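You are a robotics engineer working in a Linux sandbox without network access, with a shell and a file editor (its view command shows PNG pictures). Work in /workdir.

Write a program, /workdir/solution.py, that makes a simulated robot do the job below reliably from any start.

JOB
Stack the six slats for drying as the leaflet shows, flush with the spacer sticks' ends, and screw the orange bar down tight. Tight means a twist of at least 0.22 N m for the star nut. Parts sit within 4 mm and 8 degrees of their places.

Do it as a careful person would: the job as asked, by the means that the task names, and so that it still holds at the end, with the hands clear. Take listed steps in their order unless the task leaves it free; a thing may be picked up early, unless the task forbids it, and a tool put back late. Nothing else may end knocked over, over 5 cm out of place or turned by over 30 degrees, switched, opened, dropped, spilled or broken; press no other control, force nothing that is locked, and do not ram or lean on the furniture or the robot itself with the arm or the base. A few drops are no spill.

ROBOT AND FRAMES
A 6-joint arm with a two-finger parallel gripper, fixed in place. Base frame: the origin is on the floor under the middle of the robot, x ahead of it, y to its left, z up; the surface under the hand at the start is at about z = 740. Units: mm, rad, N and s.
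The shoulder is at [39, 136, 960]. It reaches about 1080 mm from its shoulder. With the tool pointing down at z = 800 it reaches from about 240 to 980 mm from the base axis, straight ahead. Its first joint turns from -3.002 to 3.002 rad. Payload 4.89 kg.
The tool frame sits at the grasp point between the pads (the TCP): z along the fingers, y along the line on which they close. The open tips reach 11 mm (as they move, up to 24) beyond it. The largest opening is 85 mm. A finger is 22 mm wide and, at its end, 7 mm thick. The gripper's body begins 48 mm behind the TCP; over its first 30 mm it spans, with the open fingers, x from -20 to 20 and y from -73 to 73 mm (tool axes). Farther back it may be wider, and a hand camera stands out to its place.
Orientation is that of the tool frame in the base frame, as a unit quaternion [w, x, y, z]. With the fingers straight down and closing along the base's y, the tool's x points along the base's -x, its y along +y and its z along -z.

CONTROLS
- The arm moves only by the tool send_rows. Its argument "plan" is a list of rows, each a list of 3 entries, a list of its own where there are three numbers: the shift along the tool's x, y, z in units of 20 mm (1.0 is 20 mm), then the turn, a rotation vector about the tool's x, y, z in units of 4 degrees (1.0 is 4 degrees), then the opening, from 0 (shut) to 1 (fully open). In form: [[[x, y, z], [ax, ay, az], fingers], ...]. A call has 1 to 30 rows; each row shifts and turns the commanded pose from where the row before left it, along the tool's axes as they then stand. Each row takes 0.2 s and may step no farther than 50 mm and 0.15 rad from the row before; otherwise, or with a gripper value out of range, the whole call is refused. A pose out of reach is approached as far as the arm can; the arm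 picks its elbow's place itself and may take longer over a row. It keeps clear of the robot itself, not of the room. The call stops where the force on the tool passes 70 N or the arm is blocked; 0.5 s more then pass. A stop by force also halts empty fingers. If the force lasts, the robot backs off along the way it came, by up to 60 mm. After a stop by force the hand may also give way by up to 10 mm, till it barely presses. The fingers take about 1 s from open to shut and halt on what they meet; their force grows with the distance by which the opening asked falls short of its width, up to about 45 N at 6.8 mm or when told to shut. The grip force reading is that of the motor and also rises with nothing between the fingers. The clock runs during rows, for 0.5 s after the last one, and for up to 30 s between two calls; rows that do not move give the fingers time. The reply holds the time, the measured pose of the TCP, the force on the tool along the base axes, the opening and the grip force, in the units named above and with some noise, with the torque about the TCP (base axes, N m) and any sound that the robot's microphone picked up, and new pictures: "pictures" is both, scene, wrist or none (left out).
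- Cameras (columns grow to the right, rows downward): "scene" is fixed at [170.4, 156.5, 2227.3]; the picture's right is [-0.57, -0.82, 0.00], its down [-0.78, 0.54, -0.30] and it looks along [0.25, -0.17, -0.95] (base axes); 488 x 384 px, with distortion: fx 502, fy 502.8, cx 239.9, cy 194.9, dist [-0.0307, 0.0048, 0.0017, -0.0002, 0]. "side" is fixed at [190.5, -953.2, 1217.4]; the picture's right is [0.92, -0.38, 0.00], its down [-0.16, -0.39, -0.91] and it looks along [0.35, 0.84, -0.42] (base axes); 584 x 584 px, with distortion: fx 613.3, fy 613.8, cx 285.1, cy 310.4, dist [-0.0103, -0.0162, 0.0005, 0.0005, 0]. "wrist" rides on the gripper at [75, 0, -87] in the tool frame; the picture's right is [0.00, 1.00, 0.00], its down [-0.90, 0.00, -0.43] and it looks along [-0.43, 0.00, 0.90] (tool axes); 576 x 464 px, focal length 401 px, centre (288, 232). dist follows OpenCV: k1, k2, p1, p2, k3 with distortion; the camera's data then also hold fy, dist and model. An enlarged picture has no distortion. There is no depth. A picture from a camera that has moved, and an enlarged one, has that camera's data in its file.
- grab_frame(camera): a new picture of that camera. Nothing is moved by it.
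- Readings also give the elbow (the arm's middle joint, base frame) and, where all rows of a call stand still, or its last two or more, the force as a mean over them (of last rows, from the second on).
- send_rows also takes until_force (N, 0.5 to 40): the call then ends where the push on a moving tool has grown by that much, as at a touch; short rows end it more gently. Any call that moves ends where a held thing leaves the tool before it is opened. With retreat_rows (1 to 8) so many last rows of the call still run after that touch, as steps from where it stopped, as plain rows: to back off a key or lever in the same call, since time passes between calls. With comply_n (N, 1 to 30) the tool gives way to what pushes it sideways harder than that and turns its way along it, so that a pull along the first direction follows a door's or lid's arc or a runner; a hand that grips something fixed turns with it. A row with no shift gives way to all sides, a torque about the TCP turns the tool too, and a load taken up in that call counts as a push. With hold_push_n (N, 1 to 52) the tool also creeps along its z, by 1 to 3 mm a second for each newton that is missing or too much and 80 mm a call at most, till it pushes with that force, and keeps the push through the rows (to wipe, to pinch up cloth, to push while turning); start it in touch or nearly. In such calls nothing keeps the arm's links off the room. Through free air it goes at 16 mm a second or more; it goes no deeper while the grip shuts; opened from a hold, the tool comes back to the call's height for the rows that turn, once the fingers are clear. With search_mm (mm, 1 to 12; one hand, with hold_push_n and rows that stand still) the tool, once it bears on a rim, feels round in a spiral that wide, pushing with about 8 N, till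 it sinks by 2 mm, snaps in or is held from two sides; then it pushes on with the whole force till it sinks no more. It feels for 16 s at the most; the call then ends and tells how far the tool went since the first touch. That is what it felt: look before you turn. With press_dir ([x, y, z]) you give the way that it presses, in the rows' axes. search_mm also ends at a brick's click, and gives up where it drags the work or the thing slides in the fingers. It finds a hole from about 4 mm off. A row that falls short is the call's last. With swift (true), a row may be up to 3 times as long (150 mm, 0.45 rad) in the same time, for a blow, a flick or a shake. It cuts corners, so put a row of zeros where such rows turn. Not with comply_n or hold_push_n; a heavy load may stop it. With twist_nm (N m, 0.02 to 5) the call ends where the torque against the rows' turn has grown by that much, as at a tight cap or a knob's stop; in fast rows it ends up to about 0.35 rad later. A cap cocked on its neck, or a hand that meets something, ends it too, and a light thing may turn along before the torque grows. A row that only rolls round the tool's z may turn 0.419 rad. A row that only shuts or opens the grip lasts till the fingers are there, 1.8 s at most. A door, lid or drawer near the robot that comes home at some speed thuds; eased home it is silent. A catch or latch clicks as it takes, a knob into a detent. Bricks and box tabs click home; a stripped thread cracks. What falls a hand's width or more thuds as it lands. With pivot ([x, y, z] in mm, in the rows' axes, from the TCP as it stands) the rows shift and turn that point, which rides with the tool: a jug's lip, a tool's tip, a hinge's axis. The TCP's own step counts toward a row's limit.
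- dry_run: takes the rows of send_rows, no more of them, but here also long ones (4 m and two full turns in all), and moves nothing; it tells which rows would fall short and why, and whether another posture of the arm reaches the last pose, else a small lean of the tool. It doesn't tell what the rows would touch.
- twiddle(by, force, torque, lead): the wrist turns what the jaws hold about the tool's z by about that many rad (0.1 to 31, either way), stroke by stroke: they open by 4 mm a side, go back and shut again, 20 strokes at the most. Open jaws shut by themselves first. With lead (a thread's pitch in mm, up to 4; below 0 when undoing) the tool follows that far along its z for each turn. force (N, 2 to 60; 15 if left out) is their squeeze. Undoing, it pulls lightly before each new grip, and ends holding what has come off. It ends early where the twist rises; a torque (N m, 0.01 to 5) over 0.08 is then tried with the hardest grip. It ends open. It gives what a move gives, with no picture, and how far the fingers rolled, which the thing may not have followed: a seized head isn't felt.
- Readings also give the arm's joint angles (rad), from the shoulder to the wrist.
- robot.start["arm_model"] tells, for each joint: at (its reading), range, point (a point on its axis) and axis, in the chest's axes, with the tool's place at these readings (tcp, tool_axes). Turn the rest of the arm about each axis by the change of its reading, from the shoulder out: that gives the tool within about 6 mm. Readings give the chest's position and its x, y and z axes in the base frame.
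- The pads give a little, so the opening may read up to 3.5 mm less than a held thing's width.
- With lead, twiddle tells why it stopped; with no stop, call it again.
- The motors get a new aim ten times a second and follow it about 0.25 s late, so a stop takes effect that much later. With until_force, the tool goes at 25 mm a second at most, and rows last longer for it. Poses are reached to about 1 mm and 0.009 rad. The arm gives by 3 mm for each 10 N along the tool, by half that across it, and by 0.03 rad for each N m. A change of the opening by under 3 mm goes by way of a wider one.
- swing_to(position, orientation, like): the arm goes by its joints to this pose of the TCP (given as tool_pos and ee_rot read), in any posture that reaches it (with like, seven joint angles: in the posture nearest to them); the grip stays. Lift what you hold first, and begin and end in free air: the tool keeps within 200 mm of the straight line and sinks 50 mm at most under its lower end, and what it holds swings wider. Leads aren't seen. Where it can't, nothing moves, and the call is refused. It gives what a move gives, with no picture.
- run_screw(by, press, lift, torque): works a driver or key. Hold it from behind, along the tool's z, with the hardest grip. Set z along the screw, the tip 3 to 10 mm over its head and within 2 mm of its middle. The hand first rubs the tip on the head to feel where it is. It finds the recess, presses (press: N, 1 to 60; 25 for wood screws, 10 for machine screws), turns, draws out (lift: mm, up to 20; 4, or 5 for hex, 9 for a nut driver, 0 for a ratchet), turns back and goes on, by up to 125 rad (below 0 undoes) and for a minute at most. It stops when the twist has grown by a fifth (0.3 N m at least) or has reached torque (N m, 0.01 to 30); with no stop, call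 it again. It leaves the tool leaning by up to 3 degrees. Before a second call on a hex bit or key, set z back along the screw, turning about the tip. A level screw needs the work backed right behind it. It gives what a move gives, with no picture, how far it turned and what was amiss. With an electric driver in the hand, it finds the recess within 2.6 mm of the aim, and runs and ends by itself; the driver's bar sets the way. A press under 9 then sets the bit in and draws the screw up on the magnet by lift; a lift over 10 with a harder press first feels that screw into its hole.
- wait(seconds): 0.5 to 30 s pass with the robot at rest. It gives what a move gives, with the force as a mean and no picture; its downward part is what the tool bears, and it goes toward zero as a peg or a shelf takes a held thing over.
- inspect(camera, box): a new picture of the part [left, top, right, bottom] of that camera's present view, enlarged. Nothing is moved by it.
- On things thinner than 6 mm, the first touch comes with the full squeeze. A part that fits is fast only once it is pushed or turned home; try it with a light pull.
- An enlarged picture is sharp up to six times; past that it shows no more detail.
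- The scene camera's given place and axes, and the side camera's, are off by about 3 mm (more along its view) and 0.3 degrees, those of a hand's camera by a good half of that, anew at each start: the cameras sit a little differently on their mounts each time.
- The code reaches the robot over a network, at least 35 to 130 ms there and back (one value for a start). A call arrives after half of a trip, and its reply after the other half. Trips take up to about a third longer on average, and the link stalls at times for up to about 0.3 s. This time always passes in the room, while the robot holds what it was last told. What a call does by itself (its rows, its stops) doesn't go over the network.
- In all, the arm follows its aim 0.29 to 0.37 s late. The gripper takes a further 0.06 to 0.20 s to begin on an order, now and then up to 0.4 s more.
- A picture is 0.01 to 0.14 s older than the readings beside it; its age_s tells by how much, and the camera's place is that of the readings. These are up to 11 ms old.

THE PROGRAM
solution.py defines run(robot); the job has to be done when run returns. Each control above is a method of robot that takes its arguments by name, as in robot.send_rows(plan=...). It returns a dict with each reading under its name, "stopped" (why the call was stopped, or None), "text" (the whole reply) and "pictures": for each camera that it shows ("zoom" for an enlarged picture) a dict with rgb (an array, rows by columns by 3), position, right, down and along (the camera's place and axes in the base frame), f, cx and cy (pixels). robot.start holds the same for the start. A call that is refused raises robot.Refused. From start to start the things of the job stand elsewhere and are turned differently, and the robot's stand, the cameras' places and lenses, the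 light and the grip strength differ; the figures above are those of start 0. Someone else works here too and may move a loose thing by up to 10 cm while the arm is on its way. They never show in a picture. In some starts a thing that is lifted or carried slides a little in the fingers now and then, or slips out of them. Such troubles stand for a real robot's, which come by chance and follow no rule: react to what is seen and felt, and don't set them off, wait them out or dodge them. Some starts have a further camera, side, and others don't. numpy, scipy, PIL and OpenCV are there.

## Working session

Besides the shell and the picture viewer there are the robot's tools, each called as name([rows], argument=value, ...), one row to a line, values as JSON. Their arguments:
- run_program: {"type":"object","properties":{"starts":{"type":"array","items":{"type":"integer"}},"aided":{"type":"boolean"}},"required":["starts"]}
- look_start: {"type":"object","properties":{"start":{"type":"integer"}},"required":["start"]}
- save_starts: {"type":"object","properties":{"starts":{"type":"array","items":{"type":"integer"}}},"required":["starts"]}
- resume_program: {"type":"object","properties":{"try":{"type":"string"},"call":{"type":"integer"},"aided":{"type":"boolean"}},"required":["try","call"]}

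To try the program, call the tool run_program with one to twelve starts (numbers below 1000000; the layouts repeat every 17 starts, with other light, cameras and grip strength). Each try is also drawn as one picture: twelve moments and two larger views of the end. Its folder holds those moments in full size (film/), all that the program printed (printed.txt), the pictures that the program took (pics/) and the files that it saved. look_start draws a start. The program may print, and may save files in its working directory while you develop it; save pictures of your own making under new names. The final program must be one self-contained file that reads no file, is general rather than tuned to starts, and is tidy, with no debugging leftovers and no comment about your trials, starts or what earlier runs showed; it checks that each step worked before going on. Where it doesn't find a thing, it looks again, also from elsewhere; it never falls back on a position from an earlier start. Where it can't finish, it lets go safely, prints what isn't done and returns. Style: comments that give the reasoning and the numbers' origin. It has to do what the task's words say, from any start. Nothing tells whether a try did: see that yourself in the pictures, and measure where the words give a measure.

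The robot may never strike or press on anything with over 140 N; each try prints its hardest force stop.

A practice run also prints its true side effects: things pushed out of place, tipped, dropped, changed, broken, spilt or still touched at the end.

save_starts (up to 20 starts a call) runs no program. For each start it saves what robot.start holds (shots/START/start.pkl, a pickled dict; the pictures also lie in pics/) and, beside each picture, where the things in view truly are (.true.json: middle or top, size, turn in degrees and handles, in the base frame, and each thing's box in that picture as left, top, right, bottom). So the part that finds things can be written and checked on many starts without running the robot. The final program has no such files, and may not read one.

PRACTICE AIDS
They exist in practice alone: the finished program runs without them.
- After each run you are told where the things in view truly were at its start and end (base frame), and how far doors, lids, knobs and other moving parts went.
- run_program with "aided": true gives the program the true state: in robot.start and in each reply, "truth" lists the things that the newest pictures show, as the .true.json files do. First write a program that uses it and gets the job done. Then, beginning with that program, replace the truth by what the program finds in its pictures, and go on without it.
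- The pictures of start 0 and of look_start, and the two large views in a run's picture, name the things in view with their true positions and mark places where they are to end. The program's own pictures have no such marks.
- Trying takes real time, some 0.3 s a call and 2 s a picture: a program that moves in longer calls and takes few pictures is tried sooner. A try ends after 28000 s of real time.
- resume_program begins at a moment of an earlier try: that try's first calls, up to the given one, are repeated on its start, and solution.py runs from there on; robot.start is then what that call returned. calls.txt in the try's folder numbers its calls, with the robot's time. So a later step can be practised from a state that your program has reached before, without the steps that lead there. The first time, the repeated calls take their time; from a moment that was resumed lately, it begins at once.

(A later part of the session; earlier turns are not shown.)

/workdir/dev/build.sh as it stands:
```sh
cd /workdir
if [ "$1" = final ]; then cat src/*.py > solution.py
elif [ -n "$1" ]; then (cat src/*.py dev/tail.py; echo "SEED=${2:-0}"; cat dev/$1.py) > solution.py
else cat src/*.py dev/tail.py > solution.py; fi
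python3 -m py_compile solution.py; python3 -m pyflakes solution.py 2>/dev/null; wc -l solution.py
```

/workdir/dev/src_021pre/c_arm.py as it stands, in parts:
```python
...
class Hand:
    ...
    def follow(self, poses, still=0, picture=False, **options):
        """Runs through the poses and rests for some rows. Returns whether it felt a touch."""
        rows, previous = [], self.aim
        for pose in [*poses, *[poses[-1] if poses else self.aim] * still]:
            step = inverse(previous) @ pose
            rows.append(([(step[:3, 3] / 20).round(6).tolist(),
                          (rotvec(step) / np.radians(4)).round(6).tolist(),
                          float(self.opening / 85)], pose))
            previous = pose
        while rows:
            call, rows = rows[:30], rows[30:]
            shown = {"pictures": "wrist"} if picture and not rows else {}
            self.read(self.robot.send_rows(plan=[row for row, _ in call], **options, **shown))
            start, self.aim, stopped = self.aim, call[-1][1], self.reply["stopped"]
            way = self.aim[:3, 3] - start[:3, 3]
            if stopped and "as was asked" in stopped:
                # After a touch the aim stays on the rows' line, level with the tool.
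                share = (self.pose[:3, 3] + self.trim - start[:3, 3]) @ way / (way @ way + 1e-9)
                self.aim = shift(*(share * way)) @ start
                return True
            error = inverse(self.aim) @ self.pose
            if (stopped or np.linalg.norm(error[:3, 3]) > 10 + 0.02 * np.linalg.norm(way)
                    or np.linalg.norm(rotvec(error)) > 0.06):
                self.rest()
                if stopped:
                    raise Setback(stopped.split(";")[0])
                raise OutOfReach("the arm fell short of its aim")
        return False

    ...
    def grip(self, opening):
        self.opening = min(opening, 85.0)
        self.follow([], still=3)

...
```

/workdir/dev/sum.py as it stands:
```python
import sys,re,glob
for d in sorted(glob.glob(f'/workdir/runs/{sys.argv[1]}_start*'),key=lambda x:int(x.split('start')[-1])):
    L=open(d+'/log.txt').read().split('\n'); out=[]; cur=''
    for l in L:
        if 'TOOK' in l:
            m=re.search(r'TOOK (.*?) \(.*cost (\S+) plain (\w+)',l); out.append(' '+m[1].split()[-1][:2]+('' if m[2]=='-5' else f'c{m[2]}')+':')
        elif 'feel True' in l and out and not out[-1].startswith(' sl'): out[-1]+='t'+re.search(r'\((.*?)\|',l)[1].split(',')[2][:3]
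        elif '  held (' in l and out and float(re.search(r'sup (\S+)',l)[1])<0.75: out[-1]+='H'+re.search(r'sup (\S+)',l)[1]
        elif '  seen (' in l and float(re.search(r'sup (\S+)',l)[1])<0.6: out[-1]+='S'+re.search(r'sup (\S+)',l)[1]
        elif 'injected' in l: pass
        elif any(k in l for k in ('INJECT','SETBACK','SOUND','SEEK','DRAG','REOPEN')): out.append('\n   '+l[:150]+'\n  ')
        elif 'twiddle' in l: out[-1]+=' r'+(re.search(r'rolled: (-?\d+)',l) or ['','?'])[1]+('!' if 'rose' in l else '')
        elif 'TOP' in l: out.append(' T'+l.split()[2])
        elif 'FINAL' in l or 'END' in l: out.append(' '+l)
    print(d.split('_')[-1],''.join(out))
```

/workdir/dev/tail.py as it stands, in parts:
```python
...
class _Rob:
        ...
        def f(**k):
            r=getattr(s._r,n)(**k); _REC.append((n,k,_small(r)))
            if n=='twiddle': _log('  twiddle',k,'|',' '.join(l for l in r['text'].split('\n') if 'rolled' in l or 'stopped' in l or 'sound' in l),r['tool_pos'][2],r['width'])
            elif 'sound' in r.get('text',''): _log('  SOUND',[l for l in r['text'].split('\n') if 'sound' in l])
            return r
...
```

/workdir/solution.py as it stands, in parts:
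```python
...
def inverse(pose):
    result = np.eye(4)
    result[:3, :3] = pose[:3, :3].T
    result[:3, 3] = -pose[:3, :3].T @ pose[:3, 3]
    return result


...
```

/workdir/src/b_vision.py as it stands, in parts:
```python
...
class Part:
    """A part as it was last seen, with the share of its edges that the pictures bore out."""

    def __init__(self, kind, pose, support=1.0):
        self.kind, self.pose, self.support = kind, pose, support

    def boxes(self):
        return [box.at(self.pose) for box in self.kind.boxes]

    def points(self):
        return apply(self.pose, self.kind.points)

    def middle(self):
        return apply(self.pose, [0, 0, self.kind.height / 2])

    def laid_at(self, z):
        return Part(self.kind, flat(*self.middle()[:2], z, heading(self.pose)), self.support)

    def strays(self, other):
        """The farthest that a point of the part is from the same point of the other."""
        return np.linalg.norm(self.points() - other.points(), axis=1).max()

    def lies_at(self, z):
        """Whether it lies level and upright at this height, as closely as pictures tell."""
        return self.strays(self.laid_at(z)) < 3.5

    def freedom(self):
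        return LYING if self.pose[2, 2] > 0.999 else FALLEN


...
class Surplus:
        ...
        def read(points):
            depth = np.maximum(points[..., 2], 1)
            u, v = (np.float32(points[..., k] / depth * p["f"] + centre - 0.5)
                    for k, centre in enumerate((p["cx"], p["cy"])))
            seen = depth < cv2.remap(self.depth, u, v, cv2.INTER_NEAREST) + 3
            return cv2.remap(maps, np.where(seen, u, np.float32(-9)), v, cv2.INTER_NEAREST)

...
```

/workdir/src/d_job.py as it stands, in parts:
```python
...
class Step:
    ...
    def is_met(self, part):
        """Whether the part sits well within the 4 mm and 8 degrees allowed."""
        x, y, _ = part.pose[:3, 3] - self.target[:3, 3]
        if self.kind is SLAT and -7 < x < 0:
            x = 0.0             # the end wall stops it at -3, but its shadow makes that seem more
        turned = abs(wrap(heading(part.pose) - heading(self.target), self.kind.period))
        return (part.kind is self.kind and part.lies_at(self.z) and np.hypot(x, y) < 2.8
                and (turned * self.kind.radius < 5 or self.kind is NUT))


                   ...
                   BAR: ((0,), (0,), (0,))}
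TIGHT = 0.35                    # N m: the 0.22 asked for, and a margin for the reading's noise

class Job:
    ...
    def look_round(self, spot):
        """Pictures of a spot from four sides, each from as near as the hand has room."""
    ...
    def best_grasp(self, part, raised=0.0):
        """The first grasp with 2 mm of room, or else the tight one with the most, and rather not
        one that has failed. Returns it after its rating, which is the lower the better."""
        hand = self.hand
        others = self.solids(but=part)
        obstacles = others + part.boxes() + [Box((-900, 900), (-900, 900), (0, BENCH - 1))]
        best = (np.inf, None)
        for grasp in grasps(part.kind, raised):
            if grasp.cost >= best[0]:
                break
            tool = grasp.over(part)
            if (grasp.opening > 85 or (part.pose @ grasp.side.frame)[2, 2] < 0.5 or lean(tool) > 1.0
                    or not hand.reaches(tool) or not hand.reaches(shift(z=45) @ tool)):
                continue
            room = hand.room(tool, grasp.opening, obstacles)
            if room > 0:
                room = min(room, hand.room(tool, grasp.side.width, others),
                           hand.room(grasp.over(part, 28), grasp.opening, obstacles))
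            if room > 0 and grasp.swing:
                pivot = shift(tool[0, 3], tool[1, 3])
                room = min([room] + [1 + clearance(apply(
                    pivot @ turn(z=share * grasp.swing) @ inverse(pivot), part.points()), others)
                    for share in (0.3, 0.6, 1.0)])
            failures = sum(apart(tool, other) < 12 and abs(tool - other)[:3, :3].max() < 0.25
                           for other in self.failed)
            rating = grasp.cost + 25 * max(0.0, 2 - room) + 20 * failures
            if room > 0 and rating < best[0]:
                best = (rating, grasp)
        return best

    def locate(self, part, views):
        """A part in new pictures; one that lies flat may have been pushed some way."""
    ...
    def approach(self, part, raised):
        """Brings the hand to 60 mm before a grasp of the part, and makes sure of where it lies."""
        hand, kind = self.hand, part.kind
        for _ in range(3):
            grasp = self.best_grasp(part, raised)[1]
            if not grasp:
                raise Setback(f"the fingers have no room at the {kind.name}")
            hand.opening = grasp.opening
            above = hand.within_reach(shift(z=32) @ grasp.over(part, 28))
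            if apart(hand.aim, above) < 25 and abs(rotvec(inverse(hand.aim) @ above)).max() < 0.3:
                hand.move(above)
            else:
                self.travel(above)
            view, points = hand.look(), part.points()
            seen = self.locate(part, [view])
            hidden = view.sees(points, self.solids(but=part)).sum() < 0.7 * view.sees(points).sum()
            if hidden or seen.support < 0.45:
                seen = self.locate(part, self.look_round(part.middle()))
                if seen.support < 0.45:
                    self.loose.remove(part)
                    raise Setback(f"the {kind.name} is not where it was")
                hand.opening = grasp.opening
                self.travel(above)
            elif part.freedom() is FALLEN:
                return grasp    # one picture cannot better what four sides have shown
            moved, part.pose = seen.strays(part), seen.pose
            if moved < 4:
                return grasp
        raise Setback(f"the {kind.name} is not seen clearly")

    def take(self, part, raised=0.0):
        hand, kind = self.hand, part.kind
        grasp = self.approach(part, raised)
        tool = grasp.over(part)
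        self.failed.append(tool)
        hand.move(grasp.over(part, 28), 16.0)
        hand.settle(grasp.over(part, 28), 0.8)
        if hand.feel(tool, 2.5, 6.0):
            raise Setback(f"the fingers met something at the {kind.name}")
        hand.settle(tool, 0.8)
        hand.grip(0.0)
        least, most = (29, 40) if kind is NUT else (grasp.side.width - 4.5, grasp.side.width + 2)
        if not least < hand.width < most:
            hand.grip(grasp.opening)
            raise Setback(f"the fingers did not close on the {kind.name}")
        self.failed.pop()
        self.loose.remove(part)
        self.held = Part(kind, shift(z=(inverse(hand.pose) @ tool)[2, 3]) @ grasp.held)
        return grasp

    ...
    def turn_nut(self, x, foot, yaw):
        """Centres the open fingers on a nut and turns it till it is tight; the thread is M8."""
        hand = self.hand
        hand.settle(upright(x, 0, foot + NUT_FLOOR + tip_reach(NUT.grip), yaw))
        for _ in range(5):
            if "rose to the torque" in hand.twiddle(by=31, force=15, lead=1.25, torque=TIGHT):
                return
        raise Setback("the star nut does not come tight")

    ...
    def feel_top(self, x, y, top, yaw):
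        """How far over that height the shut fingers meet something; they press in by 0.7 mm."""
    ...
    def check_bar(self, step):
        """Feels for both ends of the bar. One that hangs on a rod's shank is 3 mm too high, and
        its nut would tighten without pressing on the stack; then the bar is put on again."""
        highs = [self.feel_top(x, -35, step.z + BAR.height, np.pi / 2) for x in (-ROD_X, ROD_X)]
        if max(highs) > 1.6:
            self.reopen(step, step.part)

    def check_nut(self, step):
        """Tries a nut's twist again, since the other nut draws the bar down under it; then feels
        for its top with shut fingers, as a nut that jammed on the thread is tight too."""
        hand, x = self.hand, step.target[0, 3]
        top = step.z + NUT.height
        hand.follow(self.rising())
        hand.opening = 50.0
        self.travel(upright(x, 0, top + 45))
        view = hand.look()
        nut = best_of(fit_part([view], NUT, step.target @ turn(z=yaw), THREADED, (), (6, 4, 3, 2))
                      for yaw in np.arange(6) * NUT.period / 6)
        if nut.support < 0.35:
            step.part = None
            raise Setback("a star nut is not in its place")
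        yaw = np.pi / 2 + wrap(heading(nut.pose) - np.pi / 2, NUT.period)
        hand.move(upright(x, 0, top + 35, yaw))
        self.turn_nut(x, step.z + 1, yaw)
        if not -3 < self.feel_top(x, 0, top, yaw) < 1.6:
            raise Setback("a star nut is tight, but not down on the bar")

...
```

```bash
cd /workdir; sh dev/build.sh; python3 dev/sum.py 024; grep -h MEM runs/024_*/log.txt
```

```text
1966 solution.py
start41  sl: sl: st:t839t839 st:
   [293] INJECT spacer stick (-120.0,58.3,908.3|[-29.4 177.4   0.3])
   st:t778 sl: sl:
   [568] SETBACK in take the spacer stick is not where it was call 254 (-9.6,173.7,940.1|[127.1 127.3  -0.3])
   st:
   [657] INJECT spacer stick (-102.8,34.6,907.9|[ 119.1 -134.9   -0.2])
  
   [755] SEEK spacer stick True (-237.9,87.3,750.9|[ 31.8 107.5 109.3]) 0.79 truth-est [ 1.6 -0.1  0. ] yaw 0.0 tilt 90 call 323
   stc115:t747 st:t808 st:t839t808 sl: sl: ba:
   [1130] INJECT press bar (-21.4,0.2,911.2|[  -0.1 -179.9    0.1])
  
   [1234] SEEK press bar True (17.8,-141.5,743.2|[2.9 0.1 1. ]) 0.92 truth-est [ 1.3  0.1 -0.2] yaw 0.0 tilt 3 call 529
  
   [1273] REOPEN slat 822.0 (0.5,-36.8,822.0|[0.  0.  5.2])
   sl: ba:
   [1405] INJECT press bar (-19.7,-0.4,910.1|[  0.5 180.    0.4])
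  
   [1503] SEEK press bar True (12.8,-120.5,774.4|[32.   0.  -0.2]) 0.94 truth-est [ 0.7  0.3 -0.5] yaw 0.2 tilt 32 call 642
   ba:t740
   [1635] REOPEN slat 822.0 (1.3,-36.2,822.0|[0.  0.  1.9])
   sl: ba:t839t836t836 T0.1 T0.2 nu:t856 r17 r15 r6! nu:t864 r18 r15 r2! r0! T-0.5 r0! T-0.0 [2327] END [2327] FINAL n 13 xy,z,yaw [1.7 1.  0. ]
start42  sl: sl: st: st:t779 sl:
   [320] INJECT slat (90.8,-16.7,909.5|[  56.7 -170.8    0.4])
   sl: sl: st:
   [513] INJECT spacer stick (-8.1,65.0,910.6|[ 94.8 153.    0. ])
  
   [622] SEEK spacer stick True (10.8,98.4,753.7|[79.1 -9.9 -8.2]) 0.86 truth-est [-0.1 -0.7  0.1] yaw -0.3 tilt 101 call 274
  
   [672] SEEK star nut True (40.5,122.9,740.0|[  0.    0.  131.8]) 0.93 truth-est [ 0.7 -0.1  0. ] yaw 0.2 tilt 0 call 283
   stc126:t773
   [833] SEEK spacer stick True (-161.3,85.9,751.4|[ 64.4 -75.7 -76.3]) 0.93 truth-est [ 0.1  0.5 -0.5] yaw 0.2 tilt 90 call 338
   stc116:t755
   [966] SEEK spacer stick True (-240.3,95.5,751.5|[   2.8 -125.4 -126.8]) 0.9 truth-est [-0.4 -0.1 -0.5] yaw -0.4 tilt 90 call 383
   stc115:t747 st:t807 st:t807 sl: sl:H0.73 ba:t839t836t836 T-0.2 T0.1 nu:H0.74t862 r17 r15 r5! nuc49:t740 nu:
   [1632] INJECT star nut (16.5,-5.5,916.8|[  77.2 -162.4    0.1])
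  
   [1730] SEEK star nut True (-33.1,-9.9,848.7|[   0.1   -0.5 -136.1]) 0.89 truth-est [0.  0.4 0.3] yaw 0.1 tilt 0 call 651
   nu:
   [1771] INJECT star nut (-30.9,-150.6,919.9|[167.4  66.2  -0.6])
  
   [1864] SEEK star nut True (-370.5,-84.5,763.7|[ 137.3 -116.1   -0.4]) 0.87 truth-est [-0.5  0.3 -1.7] yaw 0.4 tilt 180 call 697
   nuc167:t755
   [1992] SEEK star nut True (-349.3,-90.5,758.6|[ 69.7 -70.3 -68.7]) 0.73 truth-est [-1.6 -0.2 -2.4] yaw 0.2 tilt 90 call 747
   nuc115:t746
   [2120] SEEK star nut True (-357.1,-90.0,748.9|[ 40.6 -40.7 -82.9]) 0.9 truth-est [-1.1  0.1 -0.6] yaw 12.7 tilt 52 call 791
   nuc77:t740 nu:t855 r18 r15 r3! r0! T-0.2 r0! T-0.2 [2494] END [2494] FINAL n 13 xy,z,yaw [1.2 1.  1. ]
start43  sl: sl:
   [150] SETBACK in place stopped in row 8: the held thing left the tool call 62 (-404.1,-56.5,879.6|[-115.9  137.5    0.5])
   sl:
   [278] SETBACK in take the fingers met something at the spacer stick call 119 (-249.9,53.3,777.2|[  3.9 180.   -0.3])
   st:
   [361] INJECT spacer stick (-84.9,30.1,911.2|[-127.   127.5    0.4])
  
   [466] SEEK spacer stick True (-64.0,24.7,790.2|[53.8 88.6 89. ]) 0.86 truth-est [-0.4 -0.  -0.3] yaw -0.3 tilt 90 call 187
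   stc117:t761 st: st:t779 sl: sl: st:
   [837] INJECT spacer stick (-98.6,30.1,910.3|[ 134.6 -119.5   -0.3])
  
   [942] SEEK spacer stick True (-109.0,9.4,807.7|[ 2.2  2.1 88.9]) 0.85 truth-est [ 0.5 -0.6  0.3] yaw 0.1 tilt 0 call 384
  
   [980] DRAG spacer stick (-108.5,39.4,807.7|[ 2.2  2.1 88.9]) [ 0.6 30. ] 0 call 389
   stc30:t740
   [1162] REOPEN slat 793.0 None
  
   [1320] SEEK slat True (1.5,62.3,792.8|[ 1.   0.1 -3.2]) 0.98 truth-est [ 0.3 -0.3 -0.3] yaw 0.3 tilt 0 call 518
   sl: st:t808 st:t808 sl: sl: ba:t840t837t837 T0.1 T0.1 nu:
   [1742] INJECT star nut (-98.1,18.2,910.1|[-70.7 165.3   0.1])
  
   [1842] SEEK star nut True (-181.5,-29.6,747.7|[   4.8  -76.  -155.6]) 0.86 truth-est [0.4 0.8 0.5] yaw -12.5 tilt 52 call 750
   nuc82:t739 nu:
   [1990] INJECT star nut (-98.5,-3.3,910.5|[ 108.2 -143.8   -0. ])
  
   [2090] SEEK star nut True (-113.7,-9.1,834.1|[   8.8  -54.1 -152.6]) 0.7 truth-est [-0.2  0.4  0.4] yaw 7.1 tilt 40 call 840
   nuc92:t740 nu:t856 r17 r15 r5! nuc46:t739 nu:
   [2479] SETBACK in place stopped in row 8: the held thing left the tool call 936 (179.6,-120.5,892.5|[-55.3 171.    0.1])
  
   [2576] SEEK star nut True (203.5,-130.2,756.5|[76.2 55.9 56.3]) 0.76 truth-est [ 0.9 -0.6 -0.6] yaw 0.6 tilt 90 call 970
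   nuc77:t739 nu:t855 r18 r15 r3! r0! T-0.3 r0! T-0.4 [2967] END [2967] FINAL n 13 xy,z,yaw [1.4 1.  1. ]
start44  sl: sl: st:
   [284] SETBACK in take the spacer stick is not where it was call 124 (-302.4,34.3,939.4|[127.7 126.7   0.2])
   stc38:t740 st:t779 sl: sl: stc49:t740 st:t807 stc74:t740 st:t840t808 sl: slc18:
   [823] INJECT slat (-245.8,-72.4,911.4|[  78.5 -159.3   -7. ])
   sl: ba:t839t837t837 T0.1 T0.0 nu:H0.74t858 r17 r15 r6! nu:H0.73t855 r18 r15 r2! r0! T-0.3 r0! T0.0 [1526] END [1526] FINAL n 13 xy,z,yaw [2.6 1.  0.9]
start45  sl: sl: st:t839 st:
   [276] INJECT spacer stick (-0.9,73.3,911.2|[ 105.  -146.2   -0. ])
  
   [379] SEEK spacer stick True (25.5,105.7,761.6|[-11.9  25.8 128.6]) 0.89 truth-est [ 0.7 -0.  -0. ] yaw 0.0 tilt 22 call 159
   st:
   [419] INJECT spacer stick (81.6,121.7,914.2|[  87.2 -145.2   -2.9])
   st:t779 sl:
   [579] INJECT slat (66.5,-6.5,910.6|[-43.1 174.6   0.3])
   sl:
   [682] INJECT slat (0.7,40.5,909.7|[  -0.1 -179.9    0.2])
  
   [780] SEEK slat True (48.2,43.6,790.5|[   7.8   -0.6 -174.2]) 0.94 truth-est [-0.1 -0.3  0.1] yaw 0.3 tilt 175 call 320
   sl:
   [919] REOPEN slat 764.0 (1.5,-42.9,764.0|[0.  0.  1.3])
  
   [934] SETBACK in take the fingers met something at the spacer stick call 379 (-85.2,28.8,811.8|[ 128.3 -126.     0.3])
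  
   [1045] SEEK slat True (1.6,-42.7,764.2|[1.2 0.1 1.4]) 0.88 truth-est [-0.2  0.7 -0.7] yaw -0.4 tilt 0 call 412
  
   [1122] SEEK slat True (300.6,-119.8,740.0|[ -0.   -0.  -90.1]) 0.81 truth-est [-0.1  0.5 -0.5] yaw 0.1 tilt 180 call 430
  
   [1162] SEEK spacer stick True (-84.8,0.7,779.4|[ 0.6  0.9 91.3]) 0.94 truth-est [ 0.5  0.2 -0.4] yaw -0.4 tilt 0 call 439
  
   [1206] SEEK spacer stick True (84.1,0.5,779.2|[ 0.3  0.5 89. ]) 0.94 truth-est [-0.   0.4 -0.2] yaw -0.0 tilt 0 call 448
  
   [1242] SETBACK in take the fingers met something at the spacer stick call 455 (-86.1,59.6,812.4|[ 110.2 -107.2   30.7])
  
   [1337] SETBACK in take the fingers did not close on the spacer stick call 491 (-72.9,-32.4,815.5|[ -74.  -141.5  -16.1])
  
   [1438] SEEK spacer stick True (-85.0,-0.2,779.1|[  1.5   2.3 114.2]) 0.91 truth-est [-0.1  0.3 -0.1] yaw -0.2 tilt 0 call 524
   st:t740 st:t740 sl: st:t839 st:t839t778 sl: sl: st:t808 st:t808 slc-3: slc0: ba:t837t836 T0.2 T0.1 nu:t856 r17 r15 r5 r0! nu:t862 r18 r15 r2! r0! T-0.5 r0! T-0.0 [2767] END [2767] FINAL n 13 xy,z,yaw [1.6 1.  1. ]
start46  sl: sl:
   [156] INJECT slat (-1.8,-39.2,910.8|[   0.1 -180.    -0. ])
  
   [257] SEEK slat True (-14.5,-121.6,758.0|[   4.5    0.6 -141.2]) 0.94 truth-est [-0.5  0.6 -0.5] yaw 0.3 tilt 4 call 100
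   sl: sl: st: st:t779 sl: sl: st:t860t839t807 stc43:t740
   [806] SETBACK in take the fingers did not close on the spacer stick call 358 (210.1,119.8,766.5|[-126.1  128.4   -0.2])
   st:
   [901] INJECT spacer stick (87.9,27.7,911.9|[ 127.  -127.5    0.4])
  
   [1003] SEEK spacer stick True (115.9,43.5,808.4|[  0.1  -0.2 -90.6]) 0.87 truth-est [-0.6  0.2 -0.4] yaw -0.3 tilt 0 call 432
   st:t740 st:t835t808 sl: slc8:H0.73 ba:t837t837 T0.2 T0.3 nu:
   [1393] INJECT star nut (-103.5,-71.5,910.3|[  61.1 -169.3   -0.2])
  
   [1492] SEEK star nut True (-68.7,-172.0,763.4|[  46.8 -173.6   -1.5]) 0.86 truth-est [-0.9  0.3 -1.4] yaw -0.1 tilt 180 call 660
   nuc167:t755
   [1650] SEEK star nut True (-49.2,-152.0,756.8|[ 65.8 -67.8 -69.6]) 0.74 truth-est [-0.4  0.9 -1.4] yaw -0.9 tilt 90 call 715
   nuc77:t740 nu:
   [1773] INJECT star nut (75.5,-133.9,915.9|[-67.2 167.   -0.2])
  
   [1982] SEEK star nut False call 829
   nu:t863 r17 r15 r4!
   [2207] SETBACK in advance no star nut is to be seen call 858 (-85.4,-0.3,909.2|[-117.7  135.3    1.6])
  
   [2405] SEEK star nut False call 918
  
   [2405] SETBACK in advance no star nut is to be seen call 918 (-12.9,41.1,939.2|[127.5 126.9  -0.3])
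  
   [2620] SEEK star nut False call 978
  
   [2620] SETBACK in advance no star nut is to be seen call 978 (-3.1,29.4,939.6|[-128.  -126.4    0.1])
  
   [2835] SEEK star nut False call 1038
  
   [2835] SETBACK in advance no star nut is to be seen call 1038 (-32.6,27.6,939.2|[127.6 126.7  -0.1])
  
   [3037] SEEK star nut False call 1098
  
   [3037] SETBACK in advance no star nut is to be seen call 1098 (34.3,60.7,939.3|[127.5 126.9   0.1])
  
   [3242] SEEK star nut False call 1158
  
   [3242] SETBACK in advance no star nut is to be seen call 1158 (77.2,112.2,940.1|[127.7 126.6  -0.3])
  
   [3448] SEEK star nut False call 1218
  
   [3448] SETBACK in advance no star nut is to be seen call 1218 (-14.1,33.8,940.3|[127.2 127.3  -0.2])
   [3457] END [3457] FINAL n 13 xy,z,yaw [170.5   0.5   1.1]
[2327] MEM 416 cpu 173
[2494] MEM 435 cpu 292
[2967] MEM 456 cpu 291
[1526] MEM 220 cpu 58
[2767] MEM 444 cpu 311
[3457] MEM 503 cpu 611
```

```bash
cd /workdir; python3 - <<'E'
def rep(p,a,b):
    s=open(p).read(); assert s.count(a)==1,(a,s.count(a)); open(p,'w').write(s.replace(a,b))
v='src/b_vision.py'; j='src/d_job.py'; c='src/c_arm.py'
rep(j,"seen = self.locate(part, self.look_round(part.middle()))","seen = self.locate(part, self.look_round(part.middle()) or [view])")
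rep(v,'''    """A part as it was last seen, with the share of its edges that the pictures bore out."""
''','''    """A part as it was last seen, with the share of its edges that the pictures bore out.

    Faint edges cost a true fit up to a third of this support. A false one gets what chance and
    its neighbours' edges give, so a part with under half or so is taken not to be there.
    """
''')
rep(j,'''        """Whether the part sits well within the 4 mm and 8 degrees allowed."""
''','''        """Whether the part sits within the 4 mm allowed, less 1.2 for the pictures' error, and
        its ends are swung by under 5 mm, which is about half of the 8 degrees for a stick."""
''')
rep(j,'''        hand.grip(0.0)
        least, most =''','''        hand.grip(0.0)
        # The pads give by up to 3.5 mm; a nut is 33 mm between its lobes and 38 mm over them.
        least, most =''')
rep(j,'''        first that has failed.''' if False else '''        one that has failed. Returns it after its rating, which is the lower the better."""''',
'''        one that has failed. Returns it after its rating, which is the lower the better: it counts
        in degrees of lean, so that a millimetre of missing room weighs as much as 25."""''')
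rep(j,'''        for _ in range(5):
            if "rose to the torque"''','''        # It takes six turns to reach the bar, and one call's 20 strokes make about three.
        for _ in range(5):
            if "rose to the torque"''')
rep(j,'''        if not -3 < self.feel_top(x, 0, top, yaw) < 1.6:
''','''        if not -3 < self.feel_top(x, 0, top, yaw) < FELT_HIGH:
''')
rep(j,"        if max(highs) > 1.6:","        if max(highs) > FELT_HIGH:")
rep(j,'''TIGHT = 0.35 ''','''FELT_HIGH = 1.6                 # a touch tells a height to about 0.8 mm; this is twice that
TIGHT = 0.35 ''')
rep(c,'''            error = inverse(self.aim) @ self.pose
            if (stopped or''','''            # A miss far beyond the arm's own 1 mm and 0.009 rad means that it did not get there.
            error = inverse(self.aim) @ self.pose
            if (stopped or''')
E
sh dev/build.sh final; awk 'length>100{print FILENAME":"FNR": "$0}' solution.py; grep -n -i -E "truth|pickle|open\(|debug|trial[s ]|start [0-9]|earlier|print\(" solution.py; cp solution.py dev/final_v1.py; cp -r src dev/src_025
python3 - <<'E'
import re,ast
s=open('/workdir/solution.py').read(); t=ast.parse(s)
names=[n.name for n in ast.walk(t) if isinstance(n,(ast.FunctionDef,ast.ClassDef))]+[x.id for n in t.body if isinstance(n,ast.Assign) for x in ast.walk(n.targets[0]) if isinstance(x,ast.Name)]
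print([n for n in set(names) if len(re.findall(r'\b'+n+r'\b',s))<2])
E
```

```text
1899 solution.py
670:            trial = poses @ middle @ about_middle(steps[:, :3], Rotation.from_rotvec(steps[:, 3:]))
1687:    def reopen(self, step, part):
1726:                    self.reopen(step, None)
1731:                self.reopen(step, seen)
1759:            self.reopen(step, step.part)
1823:            self.reopen(placed[-1], placed[-1].part)
1869:                print(f"Trying again: {setback}.")
1894:        print("Done: the slats are stacked and both star nuts are tight.")
1897:        print(f"Not finished: {trouble}. Still to do: {left or 'the check of the star nuts'}.")
['run']
```

run_program(starts=[104,109,115,116,117,118])

```text
start 104: the program ran to its end; ended at 1304 s after 471 calls; force stops 0; side effects: none; picture: runs/025_start104/film.png
truly, at the start (base frame, mm): fresh sawn slat middle [757.0, -13.0, 747.0], turned -52.0 degrees; fresh sawn slat middle [459.0, -324.0, 747.0], turned -42.0 degrees; spacer stick middle [971.0, -134.0, 747.0], turned -146.0 degrees; spacer stick middle [608.0, -566.0, 747.0], turned -43.0 degrees; fresh sawn slat middle [815.0, 43.0, 747.0], turned -45.0 degrees; fresh sawn slat middle [418.0, -393.0, 747.0], turned -45.0 degrees; spacer stick middle [843.0, -265.0, 747.0], turned 29.0 degrees; spacer stick middle [626.0, -527.0, 747.0], turned 136.0 degrees; fresh sawn slat middle [865.0, 145.0, 747.0], turned 152.0 degrees; fresh sawn slat middle [390.0, -577.0, 747.0], turned -22.0 degrees; press bar middle [596.0, -101.0, 746.0], turned -127.0 degrees; star nut middle [735.0, -344.0, 751.0], turned 137.0 degrees; star nut middle [557.0, -318.0, 751.0], turned 77.0 degrees
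truly, at the end (base frame, mm): fresh sawn slat middle [655.0, -208.0, 771.0], turned 45.0 degrees; fresh sawn slat middle [710.0, -266.0, 829.0], turned 45.0 degrees; spacer stick middle [743.0, -177.0, 786.0], turned -45.0 degrees; spacer stick middle [742.0, -177.0, 815.0], turned -45.0 degrees; fresh sawn slat middle [710.0, -265.0, 800.0], turned 45.0 degrees; fresh sawn slat middle [653.0, -210.0, 829.0], turned 45.0 degrees; spacer stick middle [623.0, -297.0, 786.0], turned -45.0 degrees; spacer stick middle [622.0, -297.0, 814.0], turned 135.0 degrees; fresh sawn slat middle [711.0, -266.0, 771.0], turned -135.0 degrees; fresh sawn slat middle [654.0, -209.0, 800.0], turned 45.0 degrees; press bar middle [682.0, -237.0, 842.0], turned 45.0 degrees; star nut middle [742.0, -177.0, 860.0], turned 9.0 degrees; star nut middle [622.0, -297.0, 859.0], turned 84.0 degrees
truly, parts that move: workshop door lever turns from 0 (shut) to 40 (open) degrees: -0 at the start, -0 to -0 on the way, -0 at the end; brown mailer left inner wall turns from 90 (shut) to 0 (open) degrees: 0 at the start, 0 to 0 on the way, 0 at the end; brown mailer left wall top turns from 90 (shut) to 0 (open) degrees: 0 at the start, 0 to 0 on the way, 0 at the end; brown mailer left back ear turns from 90 (shut) to 0 (open) degrees: 0 at the start, 0 to 0 on the way, 0 at the end
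Done: the slats are stacked and both star nuts are tight.

start 109: the program ran to its end; ended at 1640 s after 611 calls; force stops 0; side effects: none; picture: runs/025_start109/film.png
truly, at the start (base frame, mm): fresh sawn slat middle [361.0, 476.0, 747.0], turned 48.0 degrees; fresh sawn slat middle [643.0, 167.0, 747.0], turned 44.0 degrees; spacer stick middle [488.0, 595.0, 747.0], turned -48.0 degrees; spacer stick middle [815.0, 352.0, 747.0], turned -71.0 degrees; fresh sawn slat middle [298.0, 553.0, 747.0], turned 46.0 degrees; fresh sawn slat middle [706.0, 107.0, 747.0], turned -140.0 degrees; spacer stick middle [635.0, 557.0, 747.0], turned -56.0 degrees; spacer stick middle [924.0, 263.0, 747.0], turned 82.0 degrees; fresh sawn slat middle [285.0, 665.0, 747.0], turned 36.0 degrees; fresh sawn slat middle [827.0, 43.0, 747.0], turned 29.0 degrees; press bar middle [466.0, 279.0, 746.0], turned -44.0 degrees; star nut middle [381.0, 401.0, 751.0], turned -44.0 degrees; star nut middle [537.0, 160.0, 751.0], turned 53.0 degrees
truly, at the end (base frame, mm): fresh sawn slat middle [620.0, 429.0, 829.0], turned -45.0 degrees; fresh sawn slat middle [563.0, 371.0, 829.0], turned -45.0 degrees; spacer stick middle [531.0, 459.0, 814.0], turned 45.0 degrees; spacer stick middle [650.0, 339.0, 786.0], turned -135.0 degrees; fresh sawn slat middle [619.0, 428.0, 800.0], turned -45.0 degrees; fresh sawn slat middle [563.0, 371.0, 800.0], turned 135.0 degrees; spacer stick middle [531.0, 460.0, 786.0], turned -135.0 degrees; spacer stick middle [651.0, 340.0, 815.0], turned 45.0 degrees; fresh sawn slat middle [620.0, 429.0, 771.0], turned -45.0 degrees; fresh sawn slat middle [563.0, 372.0, 771.0], turned -45.0 degrees; press bar middle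 [590.0, 400.0, 842.0], turned -45.0 degrees; star nut middle [651.0, 339.0, 859.0], turned -13.0 degrees; star nut middle [530.0, 460.0, 859.0], turned -48.0 degrees
truly, parts that move: workshop door lever turns from 0 (shut) to 40 (open) degrees: -0 at the start, -0 to -0 on the way, -0 at the end; brown mailer left inner wall turns from 90 (shut) to 0 (open) degrees: 0 at the start, 0 to 0 on the way, 0 at the end; brown mailer left wall top turns from 90 (shut) to 0 (open) degrees: 0 at the start, 0 to 0 on the way, 0 at the end; brown mailer left outer wall turns from 90 (shut) to 0 (open) degrees: 0 at the start, 0 to 0 on the way, 0 at the end; brown mailer left front ear turns from 90 (shut) to 0 (open) degrees: -0 at the start, -0 to -0 on the way, -0 at the end; brown mailer left lid wing turns from 90 (shut) to 0 (open) degrees: 0 at the start, 0 to 0 on the way, 0 at the end
Trying again: stopped in row 14: the held thing left the tool.
Trying again: the fingers did not close on the spacer stick.
Trying again: stopped in row 8: the held thing left the tool.
Trying again: stopped in row 8: the held thing left the tool.
Done: the slats are stacked and both star nuts are tight.

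start 115: the program ran to its end; ended at 1216 s after 416 calls; force stops 0; side effects: none; picture: runs/025_start115/film.png
truly, at the start (base frame, mm): fresh sawn slat middle [377.0, 540.0, 747.0], turned 31.0 degrees; fresh sawn slat middle [626.0, 190.0, 747.0], turned 46.0 degrees; spacer stick middle [515.0, 641.0, 747.0], turned 147.0 degrees; spacer stick middle [803.0, 436.0, 747.0], turned -30.0 degrees; fresh sawn slat middle [283.0, 597.0, 747.0], turned 45.0 degrees; fresh sawn slat middle [676.0, 137.0, 747.0], turned 45.0 degrees; spacer stick middle [435.0, 786.0, 747.0], turned 114.0 degrees; spacer stick middle [886.0, 294.0, 747.0], turned -73.0 degrees; fresh sawn slat middle [203.0, 634.0, 747.0], turned 40.0 degrees; fresh sawn slat middle [840.0, 51.0, 747.0], turned 69.0 degrees; press bar middle [421.0, 306.0, 746.0], turned -44.0 degrees; star nut middle [254.0, 409.0, 751.0], turned -121.0 degrees; star nut middle [566.0, 249.0, 751.0], turned -49.0 degrees
truly, at the end (base frame, mm): fresh sawn slat middle [583.0, 462.0, 771.0], turned -45.0 degrees; fresh sawn slat middle [583.0, 463.0, 829.0], turned -45.0 degrees; spacer stick middle [495.0, 495.0, 815.0], turned 45.0 degrees; spacer stick middle [615.0, 375.0, 814.0], turned 45.0 degrees; fresh sawn slat middle [584.0, 463.0, 800.0], turned -45.0 degrees; fresh sawn slat middle [527.0, 407.0, 829.0], turned -45.0 degrees; spacer stick middle [495.0, 495.0, 786.0], turned 45.0 degrees; spacer stick middle [615.0, 375.0, 786.0], turned -135.0 degrees; fresh sawn slat middle [526.0, 407.0, 771.0], turned -45.0 degrees; fresh sawn slat middle [526.0, 406.0, 800.0], turned -45.0 degrees; press bar middle [555.0, 435.0, 842.0], turned -45.0 degrees; star nut middle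 [495.0, 495.0, 860.0], turned -147.0 degrees; star nut middle [615.0, 375.0, 859.0], turned -140.0 degrees
truly, parts that move: brown mailer left inner wall turns from 90 (shut) to 0 (open) degrees: 0 at the start, 0 to 0 on the way, 0 at the end; brown mailer left wall top turns from 90 (shut) to 0 (open) degrees: 0 at the start, 0 to 0 on the way, 0 at the end; brown mailer left outer wall turns from 90 (shut) to 0 (open) degrees: 0 at the start, 0 to 0 on the way, 0 at the end
Done: the slats are stacked and both star nuts are tight.

start 116: the program ran to its end; ended at 1289 s after 450 calls; force stops 0; side effects: none; picture: runs/025_start116/film.png
truly, at the start (base frame, mm): fresh sawn slat middle [392.0, 511.0, 747.0], turned 46.0 degrees; fresh sawn slat middle [702.0, 207.0, 747.0], turned 46.0 degrees; spacer stick middle [499.0, 661.0, 747.0], turned -37.0 degrees; spacer stick middle [818.0, 379.0, 747.0], turned 130.0 degrees; fresh sawn slat middle [344.0, 561.0, 747.0], turned 44.0 degrees; fresh sawn slat middle [792.0, 184.0, 747.0], turned 44.0 degrees; spacer stick middle [525.0, 789.0, 747.0], turned -54.0 degrees; spacer stick middle [999.0, 322.0, 747.0], turned -12.0 degrees; fresh sawn slat middle [256.0, 656.0, 747.0], turned 39.0 degrees; fresh sawn slat middle [955.0, 86.0, 747.0], turned -128.0 degrees; press bar middle [493.0, 331.0, 746.0], turned -36.0 degrees; star nut middle [639.0, 557.0, 751.0], turned 84.0 degrees; star nut middle [611.0, 229.0, 751.0], turned -31.0 degrees
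truly, at the end (base frame, mm): fresh sawn slat middle [598.0, 406.0, 800.0], turned -45.0 degrees; fresh sawn slat middle [597.0, 406.0, 771.0], turned -45.0 degrees; spacer stick middle [566.0, 495.0, 786.0], turned 45.0 degrees; spacer stick middle [566.0, 494.0, 815.0], turned -135.0 degrees; fresh sawn slat middle [655.0, 463.0, 829.0], turned -45.0 degrees; fresh sawn slat middle [654.0, 464.0, 800.0], turned -45.0 degrees; spacer stick middle [686.0, 374.0, 786.0], turned 45.0 degrees; spacer stick middle [686.0, 376.0, 814.0], turned 45.0 degrees; fresh sawn slat middle [598.0, 406.0, 829.0], turned -45.0 degrees; fresh sawn slat middle [654.0, 464.0, 771.0], turned 135.0 degrees; press bar middle [626.0, 435.0, 842.0], turned -45.0 degrees; star nut middle [686.0, 375.0, 859.0], turned 63.0 degrees; star nut middle [566.0, 495.0, 860.0], turned -31.0 degrees; leaflet middle [816.0, 615.0, 873.0], turned -37.0 degrees
truly, parts that move: workshop door lever turns from 0 (shut) to 40 (open) degrees: -0 at the start, -0 to -0 on the way, -0 at the end; brown mailer left inner wall turns from 90 (shut) to 0 (open) degrees: 0 at the start, 0 to 0 on the way, 0 at the end; brown mailer left wall top turns from 90 (shut) to 0 (open) degrees: 0 at the start, 0 to 0 on the way, 0 at the end; brown mailer left back ear turns from 90 (shut) to 0 (open) degrees: 0 at the start, 0 to 0 on the way, 0 at the end
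Done: the slats are stacked and both star nuts are tight.

start 117: the program ran to its end; ended at 1645 s after 615 calls; force stops 0; side effects: none; picture: runs/025_start117/film.png
truly, at the start (base frame, mm): fresh sawn slat middle [501.0, -360.0, 747.0], turned -40.0 degrees; fresh sawn slat middle [197.0, -583.0, 747.0], turned -42.0 degrees; spacer stick middle [605.0, -231.0, 747.0], turned -43.0 degrees; spacer stick middle [374.0, -723.0, 747.0], turned -124.0 degrees; fresh sawn slat middle [518.0, -239.0, 747.0], turned -43.0 degrees; fresh sawn slat middle [96.0, -664.0, 747.0], turned -37.0 degrees; spacer stick middle [732.0, -374.0, 747.0], turned 178.0 degrees; spacer stick middle [244.0, -884.0, 747.0], turned 33.0 degrees; fresh sawn slat middle [629.0, -148.0, 747.0], turned -51.0 degrees; fresh sawn slat middle [61.0, -769.0, 747.0], turned 138.0 degrees; press bar middle [263.0, -423.0, 746.0], turned -146.0 degrees; star nut middle [541.0, -577.0, 751.0], turned 155.0 degrees; star nut middle [439.0, -607.0, 751.0], turned -136.0 degrees
truly, at the end (base frame, mm): fresh sawn slat middle [428.0, -549.0, 829.0], turned -135.0 degrees; fresh sawn slat middle [371.0, -492.0, 800.0], turned -135.0 degrees; spacer stick middle [339.0, -581.0, 815.0], turned -45.0 degrees; spacer stick middle [339.0, -579.0, 786.0], turned -45.0 degrees; fresh sawn slat middle [371.0, -491.0, 771.0], turned -135.0 degrees; fresh sawn slat middle [427.0, -548.0, 800.0], turned -135.0 degrees; spacer stick middle [460.0, -460.0, 786.0], turned 135.0 degrees; spacer stick middle [460.0, -460.0, 814.0], turned -45.0 degrees; fresh sawn slat middle [370.0, -491.0, 829.0], turned -135.0 degrees; fresh sawn slat middle [428.0, -549.0, 771.0],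 turned 45.0 degrees; press bar middle [399.0, -520.0, 842.0], turned 45.0 degrees; star nut middle [460.0, -460.0, 859.0], turned -6.0 degrees; star nut middle [339.0, -580.0, 860.0], turned -21.0 degrees
truly, parts that move: brown mailer left inner wall turns from 90 (shut) to 0 (open) degrees: 0 at the start, 0 to 0 on the way, 0 at the end; brown mailer left wall top turns from 90 (shut) to 0 (open) degrees: 0 at the start, 0 to 0 on the way, 0 at the end; brown mailer left outer wall turns from 90 (shut) to 0 (open) degrees: 0 at the start, 0 to 0 on the way, 0 at the end; brown mailer left lid wing turns from 90 (shut) to 0 (open) degrees: 0 at the start, 0 to 0 on the way, 0 at the end
Trying again: stopped in row 17: the held thing left the tool.
Trying again: the fingers did not close on the spacer stick.
Done: the slats are stacked and both star nuts are tight.

start 118: the program ran to its end; ended at 1536 s after 627 calls; force stops 0; side effects: none; picture: runs/025_start118/film.png
truly, at the start (base frame, mm): fresh sawn slat middle [329.0, 583.0, 747.0], turned 46.0 degrees; fresh sawn slat middle [660.0, 301.0, 747.0], turned 50.0 degrees; spacer stick middle [541.0, 689.0, 747.0], turned -68.0 degrees; spacer stick middle [961.0, 403.0, 747.0], turned -72.0 degrees; fresh sawn slat middle [248.0, 623.0, 747.0], turned 44.0 degrees; fresh sawn slat middle [691.0, 221.0, 747.0], turned 46.0 degrees; spacer stick middle [462.0, 894.0, 747.0], turned 16.0 degrees; spacer stick middle [751.0, 490.0, 747.0], turned 109.0 degrees; fresh sawn slat middle [198.0, 698.0, 747.0], turned -137.0 degrees; fresh sawn slat middle [816.0, 67.0, 747.0], turned 172.0 degrees; press bar middle [467.0, 350.0, 746.0], turned -48.0 degrees; star nut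 middle [393.0, 483.0, 751.0], turned 145.0 degrees; star nut middle [869.0, 212.0, 751.0], turned 66.0 degrees; workshop door lever middle [-130.0, 538.0, 1021.0], turned to -0.0 degrees (shut 0.0, open 40.0)
truly, at the end (base frame, mm): fresh sawn slat middle [527.0, 477.0, 829.0], turned -45.0 degrees; fresh sawn slat middle [583.0, 534.0, 771.0], turned -45.0 degrees; spacer stick middle [495.0, 567.0, 786.0], turned -135.0 degrees; spacer stick middle [615.0, 445.0, 814.0], turned -136.0 degrees; fresh sawn slat middle [527.0, 477.0, 771.0], turned -45.0 degrees; fresh sawn slat middle [527.0, 477.0, 800.0], turned -45.0 degrees; spacer stick middle [495.0, 566.0, 815.0], turned 45.0 degrees; spacer stick middle [616.0, 446.0, 786.0], turned 45.0 degrees; fresh sawn slat middle [583.0, 533.0, 800.0], turned 135.0 degrees; fresh sawn slat middle [584.0, 534.0, 829.0], turned 135.0 degrees; press bar middle [555.0, 505.0, 842.0], turned 135.0 degrees; star nut middle [615.0, 445.0, 859.0], turned -127.0 degrees; star nut middle [495.0, 566.0, 859.0], turned -32.0 degrees
truly, parts that move: workshop door lever turns from 0 (shut) to 40 (open) degrees: -0 at the start, -0 to -0 on the way, -0 at the end; brown mailer left inner wall turns from 90 (shut) to 0 (open) degrees: 0 at the start, 0 to 0 on the way, 0 at the end; brown mailer left wall top turns from 90 (shut) to 0 (open) degrees: 0 at the start, 0 to 0 on the way, 0 at the end; brown mailer left outer wall turns from 90 (shut) to 0 (open) degrees: 0 at the start, 0 to 0 on the way, 0 at the end; brown mailer left front ear turns from 90 (shut) to 0 (open) degrees: -0 at the start, -0 to -0 on the way, -0 at the end; brown mailer left lid wing turns from 90 (shut) to 0 (open) degrees: 0 at the start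, 0 to 0 on the way, 0 at the end; brown mailer left back ear turns from 90 (shut) to 0 (open) degrees: 0 at the start, 0 to 0 on the way, 0 at the end
Trying again: stopped in row 12: the held thing left the tool.
Trying again: stopped in row 9: the held thing left the tool.
Trying again: stopped in row 12: the held thing left the tool.
Done: the slats are stacked and both star nuts are tight.
```

```bash
cd /workdir; ls runs/025_start104 runs/025_start104/film; cat runs/025_start104/printed.txt
```

```text
runs/025_start104:
calls.txt
film
film.png
pics
printed.txt
solution.py

runs/025_start104/film:
00_0s.png
01_38s.png
02_86s.png
03_125s.png
04_188s.png
05_264s.png
06_374s.png
07_526s.png
08_727s.png
09_937s.png
10_1111s.png
11_1304s.png
Done: the slats are stacked and both star nuts are tight.
```

```bash
cd /workdir; cat > dev/chk.py <<'E'
import sys,numpy as np
# line: start | slats | sticks | bar | nuts ; each x,y,z,yaw
for l in sys.stdin:
    if not l.strip(): continue
    n,*G=l.split('|'); S,K,B,N=[np.array([[float(v) for v in p.split(',')] for p in g.split()]) for g in G]
    o=N[:,:2].mean(0); d=N[1,:2]-N[0,:2]; d/=np.linalg.norm(d); R=np.array([d,[-d[1],d[0]]]); a=np.degrees(np.arctan2(d[1],d[0]))
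    T=[[(0,y,771.5+29*c) for c in range(3) for y in(40,-40)],[(x,0,786+29*c) for c in range(2) for x in(85,-85)],[(0,0,843)],[(85,0,860),(-85,0,860)]]
    E=[];A=[]
    for P,t,y in zip((S,K,B,N),T,(0,90,0,None)):
        q=np.c_[(P[:,:2]-o)@R.T,P[:,2]]; D=np.linalg.norm(q[:,None]-np.array(t),axis=2)
        assert len(P)==len(t) and len(set(D.argmin(1)))==len(t); E+=list(D.min(1))
        if y is not None: A+=list(abs((P[:,3]-a-y+90)%180-90))
    print(n,'worst mm %.1f deg %.1f'%(max(E),max(A)))
E
python3 dev/chk.py <<'E' | tee -a dev/unaided.txt
104|655,-208,771,45 710,-266,829,45 710,-265,800,45 653,-210,829,45 711,-266,771,-135 654,-209,800,45|743,-177,786,-45 742,-177,815,-45 623,-297,786,-45 622,-297,814,135|682,-237,842,45|742,-177,860,0 622,-297,859,0
109|620,429,829,-45 563,371,829,-45 619,428,800,-45 563,371,800,135 620,429,771,-45 563,372,771,-45|531,459,814,45 650,339,786,-135 531,460,786,-135 651,340,815,45|590,400,842,-45|651,339,859,0 530,460,859,0
115|583,462,771,-45 583,463,829,-45 584,463,800,-45 527,407,829,-45 526,407,771,-45 526,406,800,-45|495,495,815,45 615,375,814,45 495,495,786,45 615,375,786,-135|555,435,842,-45|495,495,860,0 615,375,859,0
116|598,406,800,-45 597,406,771,-45 655,463,829,-45 654,464,800,-45 598,406,829,-45 654,464,771,135|566,495,786,45 566,494,815,-135 686,374,786,45 686,376,814,45|626,435,842,-45|686,375,859,0 566,495,860,0
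117|428,-549,829,-135 371,-492,800,-135 371,-491,771,-135 427,-548,800,-135 370,-491,829,-135 428,-549,771,45|339,-581,815,-45 339,-579,786,-45 460,-460,786,135 460,-460,814,-45|399,-520,842,45|460,-460,859,0 339,-580,860,0
118|527,477,829,-45 583,534,771,-45 527,477,771,-45 527,477,800,-45 583,533,800,135 584,534,829,135|495,567,786,-135 615,445,814,-136 495,566,815,45 616,446,786,45|555,505,842,135|615,445,859,0 495,566,859,0
E
cat > dev/ends.py <<'E'
import sys,glob,cv2,numpy as np
ims=[]
for d in sorted(glob.glob(f'/workdir/runs/{sys.argv[1]}_start*')):
    im=cv2.imread(sorted(glob.glob(d+'/pics/*_wrist.png'),key=lambda f:int(f.split('/')[-1].split('_')[0]))[-1])[100:400,90:490].copy()
    cv2.putText(im,d.split('start')[-1],(5,20),0,.7,(0,0,255),2); ims.append(im)
while len(ims)%3: ims.append(ims[0]*0)
cv2.imwrite('/tmp/m.png',np.vstack([np.hstack(ims[i:i+3]) for i in range(0,len(ims),3)]))
E
python3 dev/ends.py 025
```

```text
104 worst mm 1.6 deg 0.0
109 worst mm 1.8 deg 0.0
115 worst mm 1.4 deg 0.0
116 worst mm 1.5 deg 0.0
117 worst mm 1.5 deg 0.2
118 worst mm 1.4 deg 0.8
```

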